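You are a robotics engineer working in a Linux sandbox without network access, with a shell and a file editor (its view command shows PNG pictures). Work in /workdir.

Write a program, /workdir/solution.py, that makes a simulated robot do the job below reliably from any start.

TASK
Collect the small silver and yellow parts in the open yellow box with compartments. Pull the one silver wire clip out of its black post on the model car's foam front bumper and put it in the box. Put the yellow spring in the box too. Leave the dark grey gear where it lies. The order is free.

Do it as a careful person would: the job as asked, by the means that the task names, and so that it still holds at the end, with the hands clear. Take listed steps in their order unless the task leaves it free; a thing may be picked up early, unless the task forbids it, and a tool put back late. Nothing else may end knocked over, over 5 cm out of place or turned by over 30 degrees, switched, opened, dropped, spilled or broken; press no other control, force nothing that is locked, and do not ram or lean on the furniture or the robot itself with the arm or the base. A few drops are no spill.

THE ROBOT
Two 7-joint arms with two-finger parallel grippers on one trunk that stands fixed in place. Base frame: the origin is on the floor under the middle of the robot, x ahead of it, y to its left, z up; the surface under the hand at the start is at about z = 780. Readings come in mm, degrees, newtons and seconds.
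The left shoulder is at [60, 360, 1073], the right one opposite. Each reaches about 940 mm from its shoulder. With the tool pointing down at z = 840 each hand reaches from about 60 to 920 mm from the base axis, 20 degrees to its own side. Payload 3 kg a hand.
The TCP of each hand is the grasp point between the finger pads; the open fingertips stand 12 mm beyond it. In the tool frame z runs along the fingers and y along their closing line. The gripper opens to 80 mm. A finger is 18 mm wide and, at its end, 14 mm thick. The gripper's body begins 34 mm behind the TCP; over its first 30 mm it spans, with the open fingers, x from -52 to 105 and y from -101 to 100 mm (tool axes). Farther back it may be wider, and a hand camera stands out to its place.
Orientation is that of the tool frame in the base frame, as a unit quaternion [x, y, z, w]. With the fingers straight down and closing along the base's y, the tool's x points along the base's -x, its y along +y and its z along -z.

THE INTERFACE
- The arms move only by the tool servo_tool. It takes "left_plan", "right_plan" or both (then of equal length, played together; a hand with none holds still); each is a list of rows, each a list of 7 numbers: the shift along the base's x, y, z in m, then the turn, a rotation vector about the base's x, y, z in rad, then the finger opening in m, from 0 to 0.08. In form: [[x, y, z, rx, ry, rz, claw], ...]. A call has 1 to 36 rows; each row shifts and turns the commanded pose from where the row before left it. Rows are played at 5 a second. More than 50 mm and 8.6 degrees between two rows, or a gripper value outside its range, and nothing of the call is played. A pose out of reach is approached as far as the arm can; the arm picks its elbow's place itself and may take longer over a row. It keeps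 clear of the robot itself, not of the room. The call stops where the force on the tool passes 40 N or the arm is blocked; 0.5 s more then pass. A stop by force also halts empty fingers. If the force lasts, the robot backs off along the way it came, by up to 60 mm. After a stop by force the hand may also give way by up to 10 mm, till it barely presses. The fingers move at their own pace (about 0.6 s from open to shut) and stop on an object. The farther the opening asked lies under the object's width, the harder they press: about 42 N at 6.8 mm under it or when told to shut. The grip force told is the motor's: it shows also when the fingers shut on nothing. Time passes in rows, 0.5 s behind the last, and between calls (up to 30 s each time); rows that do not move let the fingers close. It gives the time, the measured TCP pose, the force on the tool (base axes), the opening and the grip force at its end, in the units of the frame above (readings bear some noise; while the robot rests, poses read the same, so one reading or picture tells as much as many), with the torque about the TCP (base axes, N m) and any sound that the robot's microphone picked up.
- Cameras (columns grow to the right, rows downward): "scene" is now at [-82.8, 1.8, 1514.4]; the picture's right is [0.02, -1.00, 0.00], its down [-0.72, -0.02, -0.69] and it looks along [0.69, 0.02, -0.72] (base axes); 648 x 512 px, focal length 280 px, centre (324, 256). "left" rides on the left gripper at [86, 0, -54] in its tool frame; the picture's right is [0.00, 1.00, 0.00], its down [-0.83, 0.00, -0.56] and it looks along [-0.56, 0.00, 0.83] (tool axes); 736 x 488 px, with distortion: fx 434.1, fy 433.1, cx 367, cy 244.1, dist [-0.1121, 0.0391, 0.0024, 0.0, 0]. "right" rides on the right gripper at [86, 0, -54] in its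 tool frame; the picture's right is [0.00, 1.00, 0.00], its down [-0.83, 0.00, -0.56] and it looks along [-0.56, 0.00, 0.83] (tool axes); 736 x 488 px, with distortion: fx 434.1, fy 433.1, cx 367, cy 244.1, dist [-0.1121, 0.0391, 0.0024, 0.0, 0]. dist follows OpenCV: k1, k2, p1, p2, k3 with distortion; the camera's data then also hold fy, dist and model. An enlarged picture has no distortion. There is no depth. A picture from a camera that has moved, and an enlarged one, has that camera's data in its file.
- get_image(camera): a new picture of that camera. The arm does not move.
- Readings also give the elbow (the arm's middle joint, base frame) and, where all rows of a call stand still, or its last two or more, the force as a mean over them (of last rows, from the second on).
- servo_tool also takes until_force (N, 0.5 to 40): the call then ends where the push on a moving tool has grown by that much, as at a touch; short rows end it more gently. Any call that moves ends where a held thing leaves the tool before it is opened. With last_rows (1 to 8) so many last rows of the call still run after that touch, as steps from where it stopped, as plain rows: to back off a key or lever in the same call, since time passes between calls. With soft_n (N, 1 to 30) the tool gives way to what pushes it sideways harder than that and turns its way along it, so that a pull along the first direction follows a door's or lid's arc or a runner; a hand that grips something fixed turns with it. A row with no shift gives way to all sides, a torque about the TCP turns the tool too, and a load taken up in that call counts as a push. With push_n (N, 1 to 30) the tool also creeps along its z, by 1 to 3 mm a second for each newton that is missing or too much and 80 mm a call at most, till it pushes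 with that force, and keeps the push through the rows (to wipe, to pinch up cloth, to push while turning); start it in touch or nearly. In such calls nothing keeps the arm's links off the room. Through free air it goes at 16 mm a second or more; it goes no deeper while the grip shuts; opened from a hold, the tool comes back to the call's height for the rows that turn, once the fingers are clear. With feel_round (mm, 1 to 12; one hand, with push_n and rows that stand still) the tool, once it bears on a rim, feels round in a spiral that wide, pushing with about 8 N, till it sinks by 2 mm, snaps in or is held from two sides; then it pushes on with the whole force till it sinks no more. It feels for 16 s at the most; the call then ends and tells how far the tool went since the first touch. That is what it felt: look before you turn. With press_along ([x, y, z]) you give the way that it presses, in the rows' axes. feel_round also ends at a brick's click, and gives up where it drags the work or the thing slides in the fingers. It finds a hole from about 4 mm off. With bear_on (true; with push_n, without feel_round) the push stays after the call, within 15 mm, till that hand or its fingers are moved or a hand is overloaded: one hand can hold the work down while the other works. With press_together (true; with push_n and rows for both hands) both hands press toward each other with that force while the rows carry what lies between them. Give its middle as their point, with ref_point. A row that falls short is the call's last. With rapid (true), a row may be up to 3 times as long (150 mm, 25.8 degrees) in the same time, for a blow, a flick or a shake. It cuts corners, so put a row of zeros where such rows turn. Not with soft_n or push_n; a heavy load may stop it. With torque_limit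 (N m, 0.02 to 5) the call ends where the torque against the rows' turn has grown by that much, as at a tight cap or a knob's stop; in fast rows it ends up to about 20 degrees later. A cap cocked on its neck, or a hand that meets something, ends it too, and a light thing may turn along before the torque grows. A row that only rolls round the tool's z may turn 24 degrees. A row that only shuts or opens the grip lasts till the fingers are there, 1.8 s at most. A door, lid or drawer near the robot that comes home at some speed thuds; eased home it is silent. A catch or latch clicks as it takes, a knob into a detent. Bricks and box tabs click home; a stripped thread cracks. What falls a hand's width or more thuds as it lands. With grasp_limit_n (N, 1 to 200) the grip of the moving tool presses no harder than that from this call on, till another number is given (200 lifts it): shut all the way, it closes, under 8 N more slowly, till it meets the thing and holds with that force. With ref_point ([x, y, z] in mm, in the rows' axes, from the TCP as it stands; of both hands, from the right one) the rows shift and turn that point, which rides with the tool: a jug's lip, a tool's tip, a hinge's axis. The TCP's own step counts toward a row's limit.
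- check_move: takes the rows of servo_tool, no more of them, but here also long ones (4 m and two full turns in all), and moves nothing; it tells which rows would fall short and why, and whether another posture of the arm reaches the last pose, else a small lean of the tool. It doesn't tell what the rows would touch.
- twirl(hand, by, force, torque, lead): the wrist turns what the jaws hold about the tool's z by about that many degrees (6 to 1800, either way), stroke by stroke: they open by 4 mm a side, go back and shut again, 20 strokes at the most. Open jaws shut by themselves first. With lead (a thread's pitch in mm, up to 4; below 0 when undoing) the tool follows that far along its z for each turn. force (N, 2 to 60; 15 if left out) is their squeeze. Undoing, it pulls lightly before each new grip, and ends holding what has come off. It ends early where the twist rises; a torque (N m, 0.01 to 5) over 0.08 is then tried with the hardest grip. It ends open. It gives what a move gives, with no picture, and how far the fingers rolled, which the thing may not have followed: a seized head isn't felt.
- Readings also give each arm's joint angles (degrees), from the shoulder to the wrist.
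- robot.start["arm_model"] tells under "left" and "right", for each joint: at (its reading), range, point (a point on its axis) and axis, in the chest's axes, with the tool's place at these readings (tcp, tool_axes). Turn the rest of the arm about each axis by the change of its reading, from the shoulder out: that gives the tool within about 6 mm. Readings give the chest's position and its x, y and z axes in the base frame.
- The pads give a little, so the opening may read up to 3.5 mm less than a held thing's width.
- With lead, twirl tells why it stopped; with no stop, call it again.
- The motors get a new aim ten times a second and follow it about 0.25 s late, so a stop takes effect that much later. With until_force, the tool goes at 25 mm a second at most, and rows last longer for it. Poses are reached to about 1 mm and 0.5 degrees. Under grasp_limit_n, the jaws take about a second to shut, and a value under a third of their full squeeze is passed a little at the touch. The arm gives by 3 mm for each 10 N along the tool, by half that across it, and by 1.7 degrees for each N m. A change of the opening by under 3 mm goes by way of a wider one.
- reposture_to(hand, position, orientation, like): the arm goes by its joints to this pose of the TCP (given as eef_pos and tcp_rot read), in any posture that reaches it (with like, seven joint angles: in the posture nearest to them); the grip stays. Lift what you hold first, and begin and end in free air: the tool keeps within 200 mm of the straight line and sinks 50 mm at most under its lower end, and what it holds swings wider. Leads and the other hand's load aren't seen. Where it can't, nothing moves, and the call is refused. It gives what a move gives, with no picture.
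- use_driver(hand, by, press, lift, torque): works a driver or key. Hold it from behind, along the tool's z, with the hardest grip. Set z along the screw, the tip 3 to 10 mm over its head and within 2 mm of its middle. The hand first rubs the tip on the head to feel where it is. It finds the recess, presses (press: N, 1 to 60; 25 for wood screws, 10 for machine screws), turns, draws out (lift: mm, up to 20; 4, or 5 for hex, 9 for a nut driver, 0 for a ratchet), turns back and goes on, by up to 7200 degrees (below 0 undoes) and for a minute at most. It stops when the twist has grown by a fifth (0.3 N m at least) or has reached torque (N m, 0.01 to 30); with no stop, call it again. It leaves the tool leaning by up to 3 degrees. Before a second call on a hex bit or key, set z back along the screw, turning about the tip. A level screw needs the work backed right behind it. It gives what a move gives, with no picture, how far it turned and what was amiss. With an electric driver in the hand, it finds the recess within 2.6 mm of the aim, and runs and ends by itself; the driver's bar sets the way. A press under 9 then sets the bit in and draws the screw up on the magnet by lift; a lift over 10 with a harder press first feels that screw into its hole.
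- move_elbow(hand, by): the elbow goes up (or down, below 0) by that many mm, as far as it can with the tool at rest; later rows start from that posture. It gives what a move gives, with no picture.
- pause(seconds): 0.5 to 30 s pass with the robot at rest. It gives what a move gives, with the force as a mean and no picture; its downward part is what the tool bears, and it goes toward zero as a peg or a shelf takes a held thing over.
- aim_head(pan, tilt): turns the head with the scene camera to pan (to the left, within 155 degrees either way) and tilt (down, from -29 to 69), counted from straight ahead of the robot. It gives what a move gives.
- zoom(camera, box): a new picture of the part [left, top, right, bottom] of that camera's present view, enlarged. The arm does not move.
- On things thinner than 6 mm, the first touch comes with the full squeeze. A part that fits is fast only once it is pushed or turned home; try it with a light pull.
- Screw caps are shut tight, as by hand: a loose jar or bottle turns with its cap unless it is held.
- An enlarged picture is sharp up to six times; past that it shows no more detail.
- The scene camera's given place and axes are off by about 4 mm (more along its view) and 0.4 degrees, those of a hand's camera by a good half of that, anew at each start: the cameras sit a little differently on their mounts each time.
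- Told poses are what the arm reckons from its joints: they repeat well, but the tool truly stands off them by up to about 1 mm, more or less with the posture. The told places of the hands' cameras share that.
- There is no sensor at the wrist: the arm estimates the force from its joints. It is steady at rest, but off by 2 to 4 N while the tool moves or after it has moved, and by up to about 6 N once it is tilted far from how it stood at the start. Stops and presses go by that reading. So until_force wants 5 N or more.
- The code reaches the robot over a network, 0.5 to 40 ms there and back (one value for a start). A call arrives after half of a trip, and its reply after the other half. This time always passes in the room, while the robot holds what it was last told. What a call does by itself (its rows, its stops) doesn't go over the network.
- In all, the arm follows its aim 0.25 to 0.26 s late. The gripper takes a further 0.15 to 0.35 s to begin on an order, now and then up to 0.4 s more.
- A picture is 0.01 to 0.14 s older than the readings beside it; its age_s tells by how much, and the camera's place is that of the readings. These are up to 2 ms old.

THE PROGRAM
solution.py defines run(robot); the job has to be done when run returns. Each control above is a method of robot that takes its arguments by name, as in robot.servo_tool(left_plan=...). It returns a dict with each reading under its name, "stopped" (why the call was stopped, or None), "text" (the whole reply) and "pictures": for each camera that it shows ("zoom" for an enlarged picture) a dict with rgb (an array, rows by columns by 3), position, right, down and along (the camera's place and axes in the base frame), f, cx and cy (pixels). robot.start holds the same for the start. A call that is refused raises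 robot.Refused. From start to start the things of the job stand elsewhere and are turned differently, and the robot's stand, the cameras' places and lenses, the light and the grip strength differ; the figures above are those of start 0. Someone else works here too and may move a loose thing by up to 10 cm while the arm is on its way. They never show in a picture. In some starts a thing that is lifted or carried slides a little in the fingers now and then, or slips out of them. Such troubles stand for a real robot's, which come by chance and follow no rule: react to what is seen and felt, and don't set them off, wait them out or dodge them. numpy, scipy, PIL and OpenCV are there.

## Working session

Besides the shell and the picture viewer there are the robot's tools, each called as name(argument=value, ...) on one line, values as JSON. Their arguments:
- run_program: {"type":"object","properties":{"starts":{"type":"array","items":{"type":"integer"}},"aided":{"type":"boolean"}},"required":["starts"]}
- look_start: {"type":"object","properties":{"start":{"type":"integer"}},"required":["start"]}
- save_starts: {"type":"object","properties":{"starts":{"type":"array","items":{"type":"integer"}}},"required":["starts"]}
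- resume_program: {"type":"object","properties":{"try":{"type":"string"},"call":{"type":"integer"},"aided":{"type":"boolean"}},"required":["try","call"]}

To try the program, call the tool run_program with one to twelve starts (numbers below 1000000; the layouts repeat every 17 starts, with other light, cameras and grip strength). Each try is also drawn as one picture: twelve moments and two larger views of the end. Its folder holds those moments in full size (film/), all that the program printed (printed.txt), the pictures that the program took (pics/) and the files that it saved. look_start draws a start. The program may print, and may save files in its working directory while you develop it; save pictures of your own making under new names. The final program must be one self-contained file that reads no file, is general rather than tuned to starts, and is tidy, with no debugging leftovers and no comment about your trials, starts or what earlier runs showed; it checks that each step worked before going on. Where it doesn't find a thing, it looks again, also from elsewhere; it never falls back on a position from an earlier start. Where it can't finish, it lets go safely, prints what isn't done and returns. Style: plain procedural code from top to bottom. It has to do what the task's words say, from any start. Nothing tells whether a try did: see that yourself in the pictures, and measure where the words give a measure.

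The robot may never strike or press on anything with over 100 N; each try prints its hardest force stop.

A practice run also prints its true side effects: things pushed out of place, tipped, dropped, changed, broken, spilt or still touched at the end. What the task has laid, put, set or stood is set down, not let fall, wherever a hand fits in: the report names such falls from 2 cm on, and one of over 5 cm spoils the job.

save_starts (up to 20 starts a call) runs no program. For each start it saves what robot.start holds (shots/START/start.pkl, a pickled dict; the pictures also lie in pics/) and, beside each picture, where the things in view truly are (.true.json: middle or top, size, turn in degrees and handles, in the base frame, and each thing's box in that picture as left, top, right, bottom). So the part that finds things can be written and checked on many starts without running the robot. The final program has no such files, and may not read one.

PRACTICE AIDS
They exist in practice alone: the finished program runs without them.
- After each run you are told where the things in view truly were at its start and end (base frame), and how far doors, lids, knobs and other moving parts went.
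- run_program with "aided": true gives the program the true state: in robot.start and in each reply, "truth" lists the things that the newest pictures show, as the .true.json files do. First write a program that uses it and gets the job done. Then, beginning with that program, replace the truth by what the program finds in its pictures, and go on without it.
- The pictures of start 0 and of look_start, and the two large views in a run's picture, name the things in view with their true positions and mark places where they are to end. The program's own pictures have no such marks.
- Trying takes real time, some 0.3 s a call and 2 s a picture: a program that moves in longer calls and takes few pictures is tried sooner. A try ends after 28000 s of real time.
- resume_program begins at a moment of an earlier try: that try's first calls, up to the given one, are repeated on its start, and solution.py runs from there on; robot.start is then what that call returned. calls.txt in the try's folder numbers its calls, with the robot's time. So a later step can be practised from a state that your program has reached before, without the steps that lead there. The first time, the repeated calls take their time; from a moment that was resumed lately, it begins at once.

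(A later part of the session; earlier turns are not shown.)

View /workdir/v/a.png

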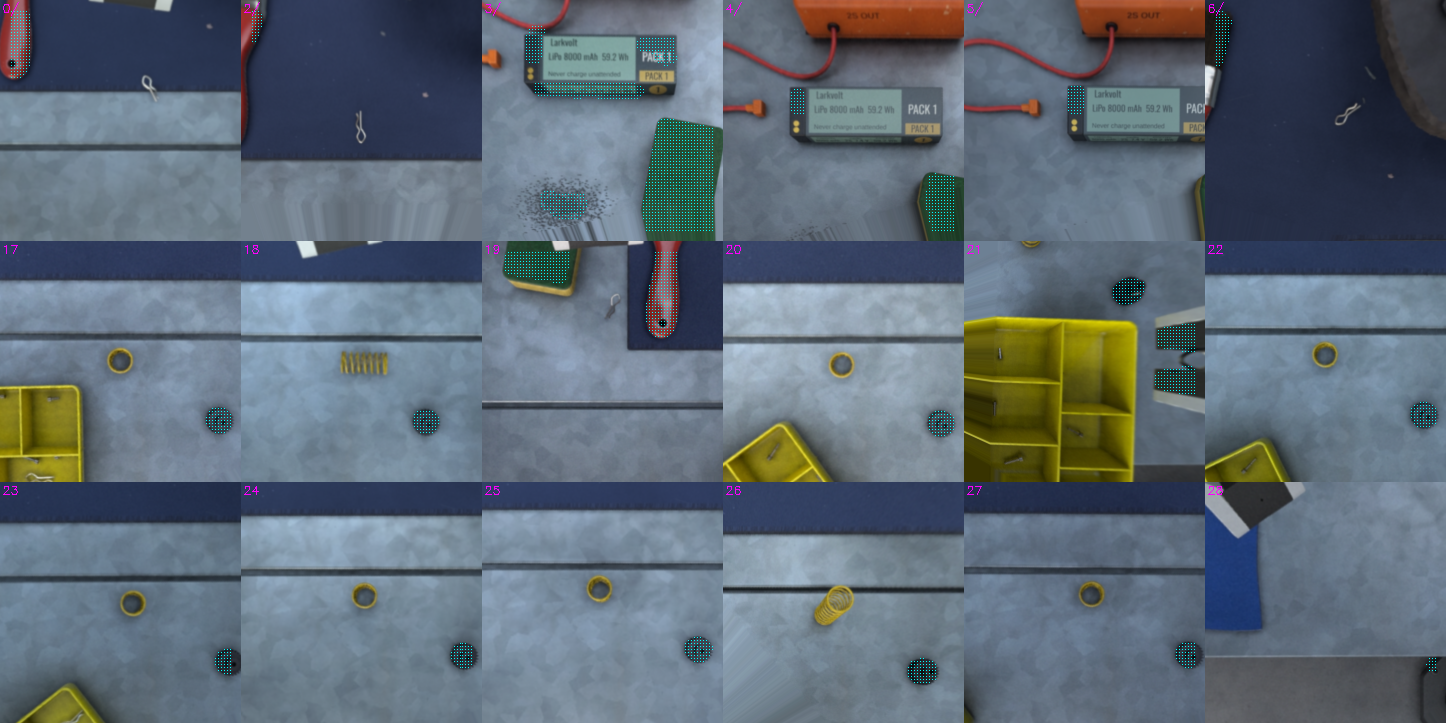

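run_program(starts=[18,19,26,28])

```text
start 18: the program ran to its end; ended at 131 s after 106 calls; force stops 0; side effects: none; picture: runs/034_start18/film.png
truly, at the start (base frame, mm): front left body pad middle [840.0, 87.0, 922.0], turned to -0.0 degrees (shut -12.0, open 12.0); body clip middle [836.0, 87.0, 912.0], turned -90.0 degrees; parts tray middle [479.0, 201.0, 795.0], turned 88.0 degrees; shock spring middle [570.0, -210.0, 802.0], turned -90.0 degrees; rear left wheel nut middle [750.0, -326.0, 880.0], turned -90.0 degrees; rear left wheel hub middle [761.0, -326.0, 880.0], turned to 0.0 degrees (shut 0.0, open 360.0); rear left wheel middle [772.0, -326.0, 880.0], turned -90.0 degrees; rear left tyre warmer middle [771.0, -326.0, 879.0], turned -90.0 degrees; pinion gear middle [510.0, -310.0, 787.0], turned -90.0 degrees; black battery plug middle [838.0, -154.0, 888.0], turned -90.0 degrees; left battery strap middle [853.0, -215.0, 881.0], turned to -0.0 degrees (shut 0.0, open 100.0); motor fan rotor middle [829.0, -100.0, 876.0], turned to 0.0 degrees (shut 0.0, open 360.0); front left wheel nut middle [750.0, 4.0, 880.0], turned -90.0 degrees; battery pack middle [853.0, -220.0, 867.0], turned -90.0 degrees; front left wheel hub middle [762.0, 4.0, 880.0], turned to -0.0 degrees (shut 0.0, open 360.0); socket screw middle [507.0, 172.0, 786.0], turned 154.0 degrees
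truly, at the end (base frame, mm): body clip middle [516.0, 247.0, 785.0], turned -87.0 degrees; parts tray middle [479.0, 201.0, 795.0], turned 88.0 degrees; shock spring middle [459.0, 197.0, 806.0], turned -33.0 degrees; microfibre cloth middle [511.0, 729.0, 783.0], its own corners [[334.0, 887.0, 783.0], [355.0, 564.0, 784.0], [678.0, 578.0, 783.0], [657.0, 900.0, 785.0]], 100% lying open; pinion gear middle [510.0, -310.0, 787.0], turned -90.0 degrees; socket screw middle [431.0, 252.0, 786.0], turned 92.0 degrees; socket screw middle [489.0, 257.0, 786.0], turned 103.0 degrees; hex driver middle [750.0, -602.0, 792.0], turned 1.0 degrees; hex driver middle [753.0, -570.0, 792.0], turned -2.0 degrees; hex driver middle [747.0, -634.0, 792.0], turned 4.0 degrees
truly, parts that move: front left body pad turns from -12 (shut) to 12 (open) degrees: -0 at the start, -0 to 0.2 on the way, 0.1 at the end; rear left wheel hub turns from 0 (shut) to 360 (open) degrees: 0 at the start, 0 to 0 on the way, 0 at the end; left battery strap turns from 0 (shut) to 100 (open) degrees: -0 at the start, -0 to -0 on the way, -0 at the end; motor fan rotor turns from 0 (shut) to 360 (open) degrees: 0 at the start, 0 to 0 on the way, 0 at the end; front left wheel hub turns from 0 (shut) to 360 (open) degrees: -0 at the start, -0 to -0 on the way, -0 at the end; front left steering knuckle turns from -18 (shut) to 18 (open) degrees: 0 at the start, 0 to 0 on the way, 0 at the end; middle body pad turns from -4 (shut) to 44 (open) degrees: -0 at the start, -0 to -0 on the way, -0 at the end; car power button slides from 0 (shut) to 2 (open) mm: -0 at the start, -0 to -0 on the way, -0 at the end

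start 19: the program ran to its end; ended at 359 s after 925 calls; force stops 0; side effects: none; picture: runs/034_start19/film.png
truly, at the start (base frame, mm): front left body pad middle [790.0, 137.0, 922.0], turned to -0.0 degrees (shut -12.0, open 12.0); body clip middle [786.0, 137.0, 912.0], turned -90.0 degrees; parts tray middle [407.0, 228.0, 795.0], turned -42.0 degrees; shock spring middle [520.0, -160.0, 802.0], turned -90.0 degrees; rear left wheel nut middle [700.0, -276.0, 880.0], turned -90.0 degrees; rear left wheel hub middle [711.0, -276.0, 880.0], turned to 0.0 degrees (shut 0.0, open 360.0); rear left body pad middle [750.0, -334.0, 955.0], turned to -0.0 degrees (shut -12.0, open 12.0); rear left wheel middle [722.0, -276.0, 880.0], turned -90.0 degrees; rear left tyre warmer middle [721.0, -276.0, 879.0], turned -90.0 degrees; front left wheel nut middle [700.0, 54.0, 880.0], turned -90.0 degrees; black battery plug middle [788.0, -104.0, 888.0], turned -90.0 degrees; front left wheel hub middle [712.0, 54.0, 880.0], turned to -0.0 degrees (shut 0.0, open 360.0); front left wheel middle [722.0, 54.0, 880.0], turned -90.0 degrees; motor fan rotor middle [779.0, -50.0, 876.0], turned to 0.0 degrees (shut 0.0, open 360.0); front left tyre warmer middle [722.0, 54.0, 879.0], turned -90.0 degrees; front left steering knuckle middle [732.0, 54.0, 882.0], turned to 0.0 degrees (shut -18.0, open 18.0)
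truly, at the end (base frame, mm): front left body pad middle [790.0, 137.0, 922.0], turned to 1.1 degrees (shut -12.0, open 12.0); body clip middle [912.0, 287.0, 787.0], turned -141.0 degrees; parts tray middle [407.0, 228.0, 795.0], turned -42.0 degrees; shock spring middle [416.0, 247.0, 806.0], turned -72.0 degrees; microfibre cloth middle [461.0, 779.0, 783.0], its own corners [[284.0, 937.0, 783.0], [305.0, 614.0, 784.0], [628.0, 628.0, 783.0], [607.0, 950.0, 785.0]], 100% lying open; socket screw middle [385.0, 292.0, 786.0], turned 69.0 degrees; hex driver middle [697.0, -584.0, 792.0], turned 4.0 degrees; hex driver middle [700.0, -552.0, 792.0], turned 1.0 degrees; hex driver middle [703.0, -520.0, 792.0], turned -2.0 degrees; socket screw middle [438.0, 272.0, 786.0], turned 140.0 degrees; wheel wrench middle [660.0, -660.0, 793.0], turned -6.0 degrees; pinion gear middle [460.0, -260.0, 787.0], turned -90.0 degrees; socket screw middle [367.0, 225.0, 786.0], turned 24.0 degrees; sponge middle [710.0, 460.0, 796.0]
truly, parts that move: front left body pad turns from -12 (shut) to 12 (open) degrees: -0 at the start, -0 to 1.1 on the way, 1.1 at the end; rear left wheel hub turns from 0 (shut) to 360 (open) degrees: 0 at the start, 0 to 0 on the way, 0 at the end; rear left body pad turns from -12 (shut) to 12 (open) degrees: -0 at the start, -0 to -0 on the way, -0 at the end; front left wheel hub turns from 0 (shut) to 360 (open) degrees: -0 at the start, -0 to -0 on the way, -0 at the end; motor fan rotor turns from 0 (shut) to 360 (open) degrees: 0 at the start, 0 to 0 on the way, -0 at the end; front left steering knuckle turns from -18 (shut) to 18 (open) degrees: 0 at the start, 0 to 0 on the way, 0 at the end; middle body pad turns from -4 (shut) to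 44 (open) degrees: -0 at the start, -0 to -0 on the way, -0 at the end; car power button slides from 0 (shut) to 2 (open) mm: -0 at the start, -0 to -0 on the way, -0 at the end
Not done: the wire clip was not seen in the box.

start 26: the program ran to its end; ended at 126 s after 103 calls; force stops 0; side effects: none; picture: runs/034_start26/film.png
truly, at the start (base frame, mm): front left body pad middle [740.0, 187.0, 922.0], turned to -0.0 degrees (shut -12.0, open 12.0); body clip middle [736.0, 187.0, 912.0], turned -90.0 degrees; parts tray middle [389.0, 305.0, 795.0], turned -29.0 degrees; shock spring middle [470.0, -110.0, 802.0], turned -90.0 degrees; front left wheel nut middle [650.0, 104.0, 880.0], turned -90.0 degrees; front left wheel hub middle [662.0, 104.0, 880.0], turned to -0.0 degrees (shut 0.0, open 360.0); front left wheel middle [672.0, 104.0, 880.0], turned -90.0 degrees; front left tyre warmer middle [672.0, 104.0, 879.0], turned -90.0 degrees; front left steering knuckle middle [682.0, 104.0, 882.0], turned to 0.0 degrees (shut -18.0, open 18.0); motor fan rotor middle [729.0, 0.0, 876.0], turned to 0.0 degrees (shut 0.0, open 360.0); black battery plug middle [738.0, -54.0, 888.0], turned -90.0 degrees; rear left wheel nut middle [650.0, -226.0, 880.0], turned -90.0 degrees; black battery lead middle [786.0, -31.0, 923.0]; rear left wheel hub middle [662.0, -226.0, 880.0], turned to 0.0 degrees (shut 0.0, open 360.0); rear left wheel middle [672.0, -226.0, 880.0], turned -90.0 degrees; left battery strap middle [753.0, -115.0, 881.0], turned to -0.0 degrees (shut 0.0, open 100.0)
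truly, at the end (base frame, mm): front left body pad middle [740.0, 187.0, 922.0], turned to 2.2 degrees (shut -12.0, open 12.0); body clip middle [412.0, 252.0, 785.0], turned 149.0 degrees; parts tray middle [389.0, 305.0, 795.0], turned -29.0 degrees; shock spring middle [394.0, 325.0, 806.0], turned -72.0 degrees; socket screw middle [354.0, 362.0, 786.0], turned 82.0 degrees; socket screw middle [409.0, 355.0, 786.0], turned 152.0 degrees; hex driver middle [647.0, -534.0, 792.0], turned 4.0 degrees; hex driver middle [650.0, -502.0, 792.0], turned 1.0 degrees; wheel wrench middle [610.0, -610.0, 793.0], turned -6.0 degrees; hex driver middle [653.0, -470.0, 792.0], turned -2.0 degrees; socket screw middle [457.0, 324.0, 786.0], turned -25.0 degrees; socket screw middle [351.0, 293.0, 786.0], turned 37.0 degrees; microfibre cloth middle [411.0, 829.0, 783.0], its own corners [[234.0, 987.0, 783.0], [255.0, 664.0, 784.0], [578.0, 678.0, 783.0], [557.0, 1000.0, 785.0]], 100% lying open; sponge middle [660.0, 510.0, 796.0]; socket screw middle [405.0, 284.0, 786.0], turned 132.0 degrees; socket screw middle [434.0, 271.0, 786.0], turned -14.0 degrees
truly, parts that move: front left body pad turns from -12 (shut) to 12 (open) degrees: -0 at the start, -0 to 2.2 on the way, 2.2 at the end; front left wheel hub turns from 0 (shut) to 360 (open) degrees: -0 at the start, -0 to -0 on the way, -0 at the end; front left steering knuckle turns from -18 (shut) to 18 (open) degrees: 0 at the start, 0 to 0 on the way, 0 at the end; motor fan rotor turns from 0 (shut) to 360 (open) degrees: 0 at the start, 0 to 0 on the way, 0 at the end; rear left wheel hub turns from 0 (shut) to 360 (open) degrees: 0 at the start, 0 to 0 on the way, 0 at the end; left battery strap turns from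 0 (shut) to 100 (open) degrees: -0 at the start, -0 to -0 on the way, -0 at the end; rear left body pad turns from -12 (shut) to 12 (open) degrees: -0 at the start, -0 to -0 on the way, -0 at the end; middle body pad turns from -4 (shut) to 44 (open) degrees: -0 at the start, -0 to -0 on the way, -0 at the end

start 28: the program ran to its end; ended at 281 s after 264 calls; force stops 0; side effects: none; picture: runs/034_start28/film.png
truly, at the start (base frame, mm): front left body pad middle [790.0, 137.0, 922.0], turned to -0.0 degrees (shut -12.0, open 12.0); body clip middle [786.0, 137.0, 912.0], turned -90.0 degrees; parts tray middle [408.0, 225.0, 795.0], turned -19.0 degrees; shock spring middle [520.0, -160.0, 802.0], turned -90.0 degrees; rear left wheel nut middle [700.0, -276.0, 880.0], turned -90.0 degrees; rear left wheel hub middle [711.0, -276.0, 880.0], turned to 0.0 degrees (shut 0.0, open 360.0); rear left body pad middle [750.0, -334.0, 955.0], turned to -0.0 degrees (shut -12.0, open 12.0); rear left wheel middle [722.0, -276.0, 880.0], turned -90.0 degrees; rear left tyre warmer middle [721.0, -276.0, 879.0], turned -90.0 degrees; black battery plug middle [788.0, -104.0, 888.0], turned -90.0 degrees; left battery strap middle [803.0, -165.0, 881.0], turned to -0.0 degrees (shut 0.0, open 100.0); black battery lead middle [836.0, -81.0, 923.0]; battery pack middle [803.0, -170.0, 867.0], turned -90.0 degrees; motor fan rotor middle [779.0, -50.0, 876.0], turned to 0.0 degrees (shut 0.0, open 360.0); front left wheel nut middle [700.0, 54.0, 880.0], turned -90.0 degrees; front left wheel hub middle [712.0, 54.0, 880.0], turned to -0.0 degrees (shut 0.0, open 360.0)
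truly, at the end (base frame, mm): front left body pad middle [790.0, 137.0, 922.0], turned to -0.7 degrees (shut -12.0, open 12.0); body clip middle [437.0, 184.0, 788.0], turned -19.0 degrees; parts tray middle [408.0, 225.0, 795.0], turned -19.0 degrees; shock spring middle [407.0, 247.0, 806.0], turned -78.0 degrees; microfibre cloth middle [461.0, 779.0, 783.0], its own corners [[284.0, 937.0, 783.0], [305.0, 614.0, 784.0], [628.0, 628.0, 783.0], [607.0, 950.0, 785.0]], 100% lying open; hex driver middle [697.0, -584.0, 792.0], turned 4.0 degrees; hex driver middle [700.0, -552.0, 792.0], turned 1.0 degrees; hex driver middle [703.0, -520.0, 792.0], turned -2.0 degrees; socket screw middle [419.0, 278.0, 786.0], turned 163.0 degrees; socket screw middle [362.0, 275.0, 786.0], turned 93.0 degrees; wheel wrench middle [660.0, -660.0, 793.0], turned -6.0 degrees; pinion gear middle [460.0, -260.0, 787.0], turned -90.0 degrees; socket screw middle [471.0, 256.0, 786.0], turned -14.0 degrees; sponge middle [710.0, 460.0, 796.0]
truly, parts that move: front left body pad turns from -12 (shut) to 12 (open) degrees: -0 at the start, -0.7 to -0 on the way, -0.7 at the end; rear left wheel hub turns from 0 (shut) to 360 (open) degrees: 0 at the start, 0 to 0 on the way, 0 at the end; rear left body pad turns from -12 (shut) to 12 (open) degrees: -0 at the start, -0 to -0 on the way, -0 at the end; left battery strap turns from 0 (shut) to 100 (open) degrees: -0 at the start, -0 to -0 on the way, -0 at the end; motor fan rotor turns from 0 (shut) to 360 (open) degrees: 0 at the start, 0 to 0 on the way, 0 at the end; front left wheel hub turns from 0 (shut) to 360 (open) degrees: -0 at the start, -0 to -0 on the way, -0 at the end; front left steering knuckle turns from -18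 (shut) to 18 (open) degrees: 0 at the start, 0 to 0 on the way, 0 at the end; middle body pad turns from -4 (shut) to 44 (open) degrees: -0 at the start, -0 to -0 on the way, -0 at the end
```

```bash
cd /workdir && cat lg.sh; cat shim.py; wc -l runs/034_start19/log.txt; grep -v "^ *$" runs/034_start19/log.txt | cut -c1-220 | head -120
```

```text
#!/bin/bash
# short log: run, start pattern, lines, width
awk "/$2/{f=1} f" $1/log.txt | grep -v '^  look \|look_into_box\|find_box' | sed "s/stopped in row/STOP/; s/(left hand): //; s/(right hand): //; s/; the commanded pose.*\(measured one\|tool got\)//; s/the force on the tool changed by as much as was asked/touch/; s/'//g; s/  */ /g; s/\([0-9]\.[0-9]\)[0-9]\{4,\}/\1/g" | cut -c1-${4:-230} | head -${3:-70}


# ---- practice-only logging
import pickle as _pk, time as _time
np.set_printoptions(precision=1, suppress=True, linewidth=200)
_LOG = open('log.txt', 'w'); _N = [0]; _T = {}
def _p(*a): print(' '.join(map(str,a)).replace('array','').replace('np.float64','').replace('np.True_','True').replace('np.False_','False'), file=_LOG, flush=True)
class _Spy:
    def __init__(s, r): s.r = r; s.start = r.start; s.Refused = r.Refused; s.note(r.start)
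    def note(s, out):
        for t in out.get('truth', []) or []:
            if t['name'] in ('body clip', 'shock spring', 'parts tray', 'model race car', 'front left body pad', 'pinion gear'):
                v = (t['centre'], t.get('yaw'), t.get('tilt'), t.get('foot_top_z'))
                _T[t['name']] = v
    def __getattr__(s, n):
        def f(**k):
            old = dict(_T)
            out = getattr(s.r, n)(**k); _N[0] += 1; s.note(out)
            if n == 'servo_tool':
                h = 'left' if 'left_plan' in k else 'right'
                _p(f"#{_N[0]} t{out['clock']} {h[0]} n{len(k[h+'_plan'])}", out[h+'_eef_pos'], 'F', out[h+'_wrist_force'], 'w', out[h+'_width'], out[h+'_grasp_force'], 'q7', out[h+'_joint angles'][6], out['stopped'] or '', [l for l in out['text'].split('\n') if 'sound' in l or 'heard' in l or 'short' in l] or '', {a: b for a, b in _T.items() if old.get(a) != b} or '')
            if n == 'check_move' and 'short' in out['text']: _p('  check', out['text'][:150])
            return out
        return f
def _wrap(name, show=True):
    fn = globals()[name]
    def w(*a, **k):
        t = _time.time(); r = fn(*a, **k)
        _p(' ', name, '->', 'pic' if isinstance(r, dict) and 'rgb' in r else [(round(float(q['match']),2),q['at'][:2],q['yaw'],q['high_at']) for q in r[:3]] if name=='match_clip' else r, f'{_time.time()-t:.1f}s'); return r
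    globals()[name] = w
for _n in ('find_car', 'fit_wheel', 'fit_loop', 'find_box', 'spring_on_bench', 'clip_on_bench', 'match_clip', 'clip_in_box', 'spring_in_box', 'plan_grasp', 'plan_spot', 'lower_into_box', 'pull_clip', 'look_into_box') + tuple(globals().get('_MORE', ())):
    if _n in globals(): _wrap(_n)
_look = look
def look(name, points):
    p = _look(name, points); _p('  look', name, _N[0])
    q = dict(p); q['rgb'] = cv2.imencode('.png', p['rgb'][..., ::-1])[1]; q['box'] = state.get('box'); q['T'] = dict(_T); q['name'] = name; q['car'] = state.get('car')
    q['tool'] = None if name == 'scene' else (tool_pose(name)[0], tool_pose(name)[1].as_quat(), gap(name))
    _pk.dump(q, open(f'look{_N[0]:03d}.pkl', 'wb')); return p
_run = run
def run(robot):
    _run(_Spy(robot)); _p('END', _T)
924 runs/034_start19/log.txt
#1 t2.6 l n8 [379.5, 560.1, 1079.9] F [0.5, -2.1, 0.6] w 79.9 0.0 q7 -24.2   
#2 t6.7 r n16 [380.0, -559.9, 1080.1] F [-0.3, 2.6, -3.1] w 79.9 0.1 q7 -18.0   
  look scene 5
  fit_wheel -> [701.5  57.  880. ] 0.0s
  fit_wheel -> [ 701.8 -274.   880. ] 0.0s
  find_car -> {'hub': ([701.5,  57. , 880. ]), 'yaw': (0.04327474971157997)} 0.7s
  look scene 6
  find_box -> [406.4 231.6 318.2] 0.1s
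#8 t11.5 l n12 [443.4, 218.2, 994.0] F [1.2, 0.7, -1.5] w 79.9 0.1 q7 -0.2   
  look left 10
  find_box -> [407.1 228.5 317.9] 0.1s
  look_into_box -> pic 8.8s
#11 t15.4 l n10 [582.1, 87.6, 1024.6] F [1.3, 1.8, -0.6] w 79.9 0.0 q7 35.8   
  look left 13
  fit_wheel -> [699.2  55.  880. ] 0.0s
#14 t18.6 l n5 [582.1, 87.7, 1024.5] F [1.5, 1.7, -0.3] w 24.1 0.0 q7 35.8   
#15 t20.3 l n6 [748.7, 78.5, 993.2] F [0.8, 0.2, 0.5] w 24.1 0.1 q7 31.5   
  look left 17
#18 t22.8 l n4 [748.2, 197.8, 993.0] F [2.9, -0.5, -1.1] w 24.1 0.0 q7 20.3   
  look left 20
#21 t25.0 l n3 [756.8, 137.6, 953.6] F [1.4, 1.3, -0.3] w 24.1 0.1 q7 26.9   
  look left 23
  fit_loop -> [775.9 137.7 912.4] 1.6s
#24 t28.2 l n1 [763.7, 137.6, 949.8] F [0.4, 0.8, -0.4] w 24.1 0.1 q7 26.6   
#25 t30.1 l n7 [768.8, 137.4, 917.4] F [2.5, 2.1, -0.9] w 24.1 0.0 q7 27.0   
#26 t32.9 l n5 [769.1, 137.3, 917.3] F [2.0, 2.0, -1.0] w 8.6 20.9 q7 26.8   
#27 t34.4 l n5 [761.3, 137.4, 916.6] F [3.0, 2.1, -1.6] w 8.6 20.7 q7 27.1  ['heard: pop'] 
#28 t35.9 l n5 [752.6, 137.5, 917.2] F [1.3, 1.0, -0.3] w 8.6 20.7 q7 27.3   
#29 t37.4 l n5 [743.7, 137.7, 916.8] F [2.2, 1.1, -0.4] w 8.6 20.6 q7 28.0   
#30 t38.9 l n5 [735.1, 137.7, 917.5] F [2.1, 2.1, 0.1] w 8.6 20.8 q7 28.4   
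#31 t41.0 l n9 [687.4, 227.5, 921.5] F [0.7, 0.3, -0.2] w 0.0 28.6 q7 20.8 stopped in row 9 (left hand): the held thing left the tool; the commanded pose is now the measured one ['heard: thud'] 
  pull_clip -> True 26.8s
#32 t42.7 l n5 [687.8, 226.7, 921.3] F [1.5, 0.4, -0.7] w 15.1 0.1 q7 20.9   
#34 t45.2 l n10 [444.1, 215.7, 995.3] F [0.9, -1.6, 0.1] w 15.1 0.0 q7 -0.5   
  look left 36
  find_box -> [406.9 228.7 318.1] 0.1s
  look_into_box -> pic 6.2s
  match_clip -> [(0.4, ([336.7, 223.7]), (48.0), (9.0)), (0.39, ([361.5, 250.9]), (228.0), (-3.0)), (0.37, ([392.7, 257.3]), (66.0), (-3.0))] 1.0s
  clip_in_box -> False 1.0s
#38 t48.6 l n2 [480.1, 219.0, 995.1] F [-2.2, -2.0, 0.8] w 15.1 0.1 q7 0.6   
  look left 40
  find_box -> [407.  228.6 318. ] 0.1s
  look_into_box -> pic 5.0s
  match_clip -> [(0.48, ([452. , 181.6]), (162.0), (-3.0)), (0.36, ([375.6, 254. ]), (336.0), (-3.0)), (0.35, ([353.6, 271.6]), (306.0), (9.0))] 0.9s
  look left 42
  match_clip -> [(0.44, ([451.6, 182. ]), (162.0), (-3.0))] 0.1s
  clip_in_box -> False 5.1s
#44 t54.5 l n9 [725.9, 219.7, 991.2] F [-3.1, -0.3, 0.7] w 15.1 0.1 q7 3.1   
  look left 46
  match_clip -> [(0.3, ([745. , 319.9]), (162.0), (9.0)), (0.28, ([771.8, 315.9]), (174.0), (9.0)), (0.28, ([781. , 173.5]), (216.0), (9.0))] 1.1s
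  clip_on_bench -> None 1.1s
  check left hand would fall short: row 1, 2 (row 1: the arm is stretched; short by 65.0 mm and 2.0 degrees; no clear posture reaches the last pose from here)
  check left hand would fall short: row 1, 2 (row 1: the arm is stretched; short by 50.0 mm and 5.0 degrees; no clear posture reaches the last pose from here;
#50 t58.4 l n6 [724.2, 153.8, 1105.7] F [0.5, 0.1, -2.5] w 15.1 0.1 q7 4.0   
  look left 52
  match_clip -> [(0.36, ([784.4, 138.2]), (240.0), (9.0)), (0.24, ([836. , 194.6]), (348.0), (9.0)), (0.22, ([822. , 131.8]), (156.0), (9.0))] 1.1s
  clip_on_bench -> None 1.1s
  check left hand would fall short: row 2, 3 (row 2: the arm is stretched; short by 55.0 mm and 8.0 degrees; no clear posture reaches the last pose from here)
  check left hand would fall short: row 2, 3 (row 2: the arm is stretched; short by 20.0 mm and 2.0 degrees; no clear posture reaches the last pose from here;
#56 t62.0 l n5 [794.0, 233.0, 1003.4] F [2.9, -0.4, -0.8] w 15.1 0.0 q7 3.3   
  look left 58
  match_clip -> [(0.77, ([816. , 297.5]), (132.0), (9.0)), (0.43, ([757.6, 318.7]), (12.0), (-3.0)), (0.26, ([779.2, 171.5]), (228.0), (-3.0))] 1.1s
  look left 60
  match_clip -> [(0.76, ([815.6, 296.3]), (126.0), (9.0))] 0.1s
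  clip_on_bench -> {'at': ([815.6, 296.3, 783. ]), 'yaw': (126.0), 'high_at': (9.0), 'match': (0.7602399587631226)} 6.1s
  check left hand would fall short: row 1, 2 (row 1: the arm is stretched; short by 18.0 mm and 6.0 degrees; no clear posture reaches the last pose from here)
  check left hand would fall short: row 1 (row 1: the arm is stretched; short by 40.0 mm and 8.0 degrees; no clear posture reaches the last pose from here; it
#64 t66.4 l n3 [788.5, 299.9, 1007.1] F [2.5, 0.2, -1.1] w 15.1 0.0 q7 3.0   
  look left 66
  plan_grasp -> {'position': ([815.7, 296.8, 795. ]), 'yaw': (-99.0), 'pitch': 0, 'opening': (42.2842712474619), 'square': False, 'kind': (135, 0), 'tips': 0, 'lead': ([0., 0., 0.]), 'way_out': ([ 73.9, -30.6,   0. ])} 0
#68 t69.6 l n5 [788.4, 299.7, 1006.8] F [1.5, 1.1, -1.4] w 42.1 0.1 q7 3.1   
#69 t73.9 l n19 [815.8, 296.4, 875.3] F [-0.2, 0.2, -1.3] w 42.1 0.1 q7 -84.5   
#70 t74.8 l n2 [815.8, 296.6, 845.1] F [2.8, -0.6, 0.5] w 42.1 0.1 q7 -84.4   
#71 t77.7 l n12 [816.0, 297.7, 799.0] F [0.9, 1.3, 0.8] w 42.1 0.0 q7 -83.8   
#72 t79.8 l n9 [816.1, 297.3, 795.3] F [0.7, 1.4, 0.8] w 42.1 0.0 q7 -84.4 stopped in row 8 (left hand): the force on the tool changed by as much as was asked; the commanded pose now lies on the row's line, as far along 
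#73 t84.1 l n5 [816.0, 297.2, 795.4] F [0.9, 1.4, 0.6] w 2.5 5.8 q7 -84.4   
#74 t84.8 l n1 [816.2, 296.4, 799.6] F [1.2, 0.4, -0.7] w 2.5 5.7 q7 -84.0   
#75 t87.5 l n16 [860.6, 277.2, 800.2] F [-0.5, 0.1, -1.6] w 2.5 5.7 q7 -89.5  ['left hand out of reach, approached as far as the arm can: row 11 (row 11: the arm is stretched; short by 5.0 mm and 0.0 degrees)'] 
#76 t88.2 l n7 [859.8, 277.2, 799.2] F [0.4, 0.0, -1.6] w 2.5 5.4 q7 -89.5  ['left hand out of reach, approached as far as the arm can: row 1 (row 1: the arm is stretched; short by 4.0 mm and 0.0 degrees)'] 
#77 t90.1 l n5 [859.8, 277.2, 799.2] F [0.3, 0.3, -1.5] w 19.4 0.1 q7 -89.5   
#78 t92.2 l n8 [859.8, 276.8, 875.1] F [1.0, -0.6, -1.8] w 19.4 0.1 q7 -89.1   
  check left hand would fall short: row 1, 2, 3, 4, 5 (row 1: the arm is stretched; short by 4.0 mm and 3.0 degrees; no clear posture reaches the last pose fr
  check left hand would fall short: row 2, 3, 4, 5 (row 2: the arm is stretched; short by 13.0 mm and 9.0 degrees; no clear posture reaches the last pose from
#82 t96.5 l n19 [794.3, 285.1, 1003.4] F [1.9, 0.9, -0.8] w 19.4 0.2 q7 0.6   
  look left 84
  match_clip -> [(0.88, ([864.8, 278.4]), (96.0), (9.0)), (0.35, ([739.6, 319.2]), (12.0), (-3.0)), (0.33, ([764.4, 317.6]), (342.0), (9.0))] 1.1s
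  look left 86
  match_clip -> [(0.97, ([862.8, 278.8]), (96.0), (9.0))] 0.1s
  clip_on_bench -> {'at': ([862.8, 278.8, 783. ]), 'yaw': (96.0), 'high_at': (9.0), 'match': (0.9680185317993164)} 4.6s
  check left hand would fall short: row 1, 2 (row 1: the arm is stretched; short by 26.0 mm and 7.0 degrees; no clear posture reaches the last pose from here)
  check left hand would fall short: row 1, 2 (row 1: the arm is stretched; short by 13.0 mm and 2.0 degrees; no clear posture reaches the last pose from here)
#90 t100.8 l n2 [835.6, 282.7, 1007.4] F [-0.5, -0.9, -1.3] w 19.4 0.0 q7 0.7   
  look left 92
  check left hand would fall short: row 4 (row 4: the arm is stretched; short by 8.0 mm and 16.0 degrees; another posture of the arm reaches the last pose)
  check left hand would fall short: row 4 (row 4: the arm is stretched; short by 10.0 mm and 20.0 degrees; another posture of the arm reaches the last pose)
  check left hand would fall short: row 4 (row 4: the arm is stretched; short by 7.0 mm and 14.0 degrees; another posture of the arm reaches the last pose)
  check left hand would fall short: row 3, 4, 5 (row 3: the arm is stretched; short by 3.0 mm and 3.0 degrees; another posture of the arm reaches the last pos
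  check left hand would fall short: row 4 (row 4: the arm is stretched; short by 9.0 mm and 20.0 degrees; another posture of the arm reaches the last pose)
  check left hand would fall short: row 3, 4, 5 (row 3: the arm is stretched; short by 3.0 mm and 3.0 degrees; another posture of the arm reaches the last pos
  check left hand would fall short: row 4 (row 4: the arm is stretched; short by 8.0 mm and 16.0 degrees; another posture of the arm reaches the last pose)
  check left hand would fall short: row 3, 4, 5 (row 3: the arm is stretched; short by 3.0 mm and 3.0 degrees; no clear posture reaches the last pose from her
  check left hand would fall short: row 4 (row 4: the arm is stretched; short by 8.0 mm and 16.0 degrees; another posture of the arm reaches the last pose)
  check left hand would fall short: row 3, 4, 5 (row 3: the arm is stretched; short by 4.0 mm and 3.0 degrees; no clear posture reaches the last pose from her
  check left hand would fall short: row 4 (row 4: the arm is stretched; short by 7.0 mm and 12.0 degrees; another posture of the arm reaches the last pose)
  check left hand would fall short: row 1, 2, 3, 4, 5, 6, 7, 8 (row 1: the arm is stretched; short by 11.0 mm and 6.0 degrees; another posture of the arm reac
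  check left hand would fall short: row 4 (row 4: the arm is stretched; short by 7.0 mm and 12.0 degrees; another posture of the arm reaches the last pose)
  check left hand would fall short: row 1, 2, 3, 4, 5, 6, 7, 8 (row 1: the arm is stretched; short by 11.0 mm and 6.0 degrees; another posture of the arm reac
  check left hand would fall short: row 4, 5, 6, 8, 9 (row 4: the arm is stretched; short by 7.0 mm and 15.0 degrees; no clear posture reaches the last pose f
  check left hand would fall short: row 1, 2, 3, 4, 5, 6, 7, 8, 9, 10 (row 1: the arm is stretched; short by 7.0 mm and 5.0 degrees; no clear posture reaches 
  check left hand would fall short: row 3 (row 3: the arm is stretched; short by 4.0 mm and 5.0 degrees; another posture of the arm reaches the last pose)
  check left hand would fall short: row 1, 2, 3, 4, 5, 6, 7 (row 1: the arm is stretched; short by 19.0 mm and 8.0 degrees; another posture of the arm reaches
  check left hand would fall short: row 4 (row 4: the arm is stretched; short by 3.0 mm and 4.0 degrees; another posture of the arm reaches the last pose)
  check left hand would fall short: row 1, 2, 3, 4, 5, 6, 7, 8 (row 1: the arm is stretched; short by 11.0 mm and 6.0 degrees; another posture of the arm reac
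  check left hand would fall short: row 4 (row 4: the arm is stretched; short by 9.0 mm and 16.0 degrees; another posture of the arm reaches the last pose)
  check left hand would fall short: row 1, 2, 3, 4, 5, 6, 7, 8 (row 1: the arm is stretched; short by 12.0 mm and 6.0 degrees; another posture of the arm reac
  check left hand would fall short: row 4, 5, 6, 8, 9 (row 4: the arm is stretched; short by 7.0 mm and 15.0 degrees; no clear posture reaches the last pose f
  check left hand would fall short: row 1, 2, 3, 4, 5, 6, 7, 8, 9, 10 (row 1: the arm is stretched; short by 7.0 mm and 5.0 degrees; no clear posture reaches 
  check left hand would fall short: row 3 (row 3: the arm is stretched; short by 4.0 mm and 5.0 degrees; another posture of the arm reaches the last pose)
  check left hand would fall short: row 1, 2, 3, 4, 5, 6, 7 (row 1: the arm is stretched; short by 19.0 mm and 8.0 degrees; another posture of the arm reaches
  check left hand would fall short: row 4 (row 4: the arm is stretched; short by 3.0 mm and 4.0 degrees; another posture of the arm reaches the last pose)
```

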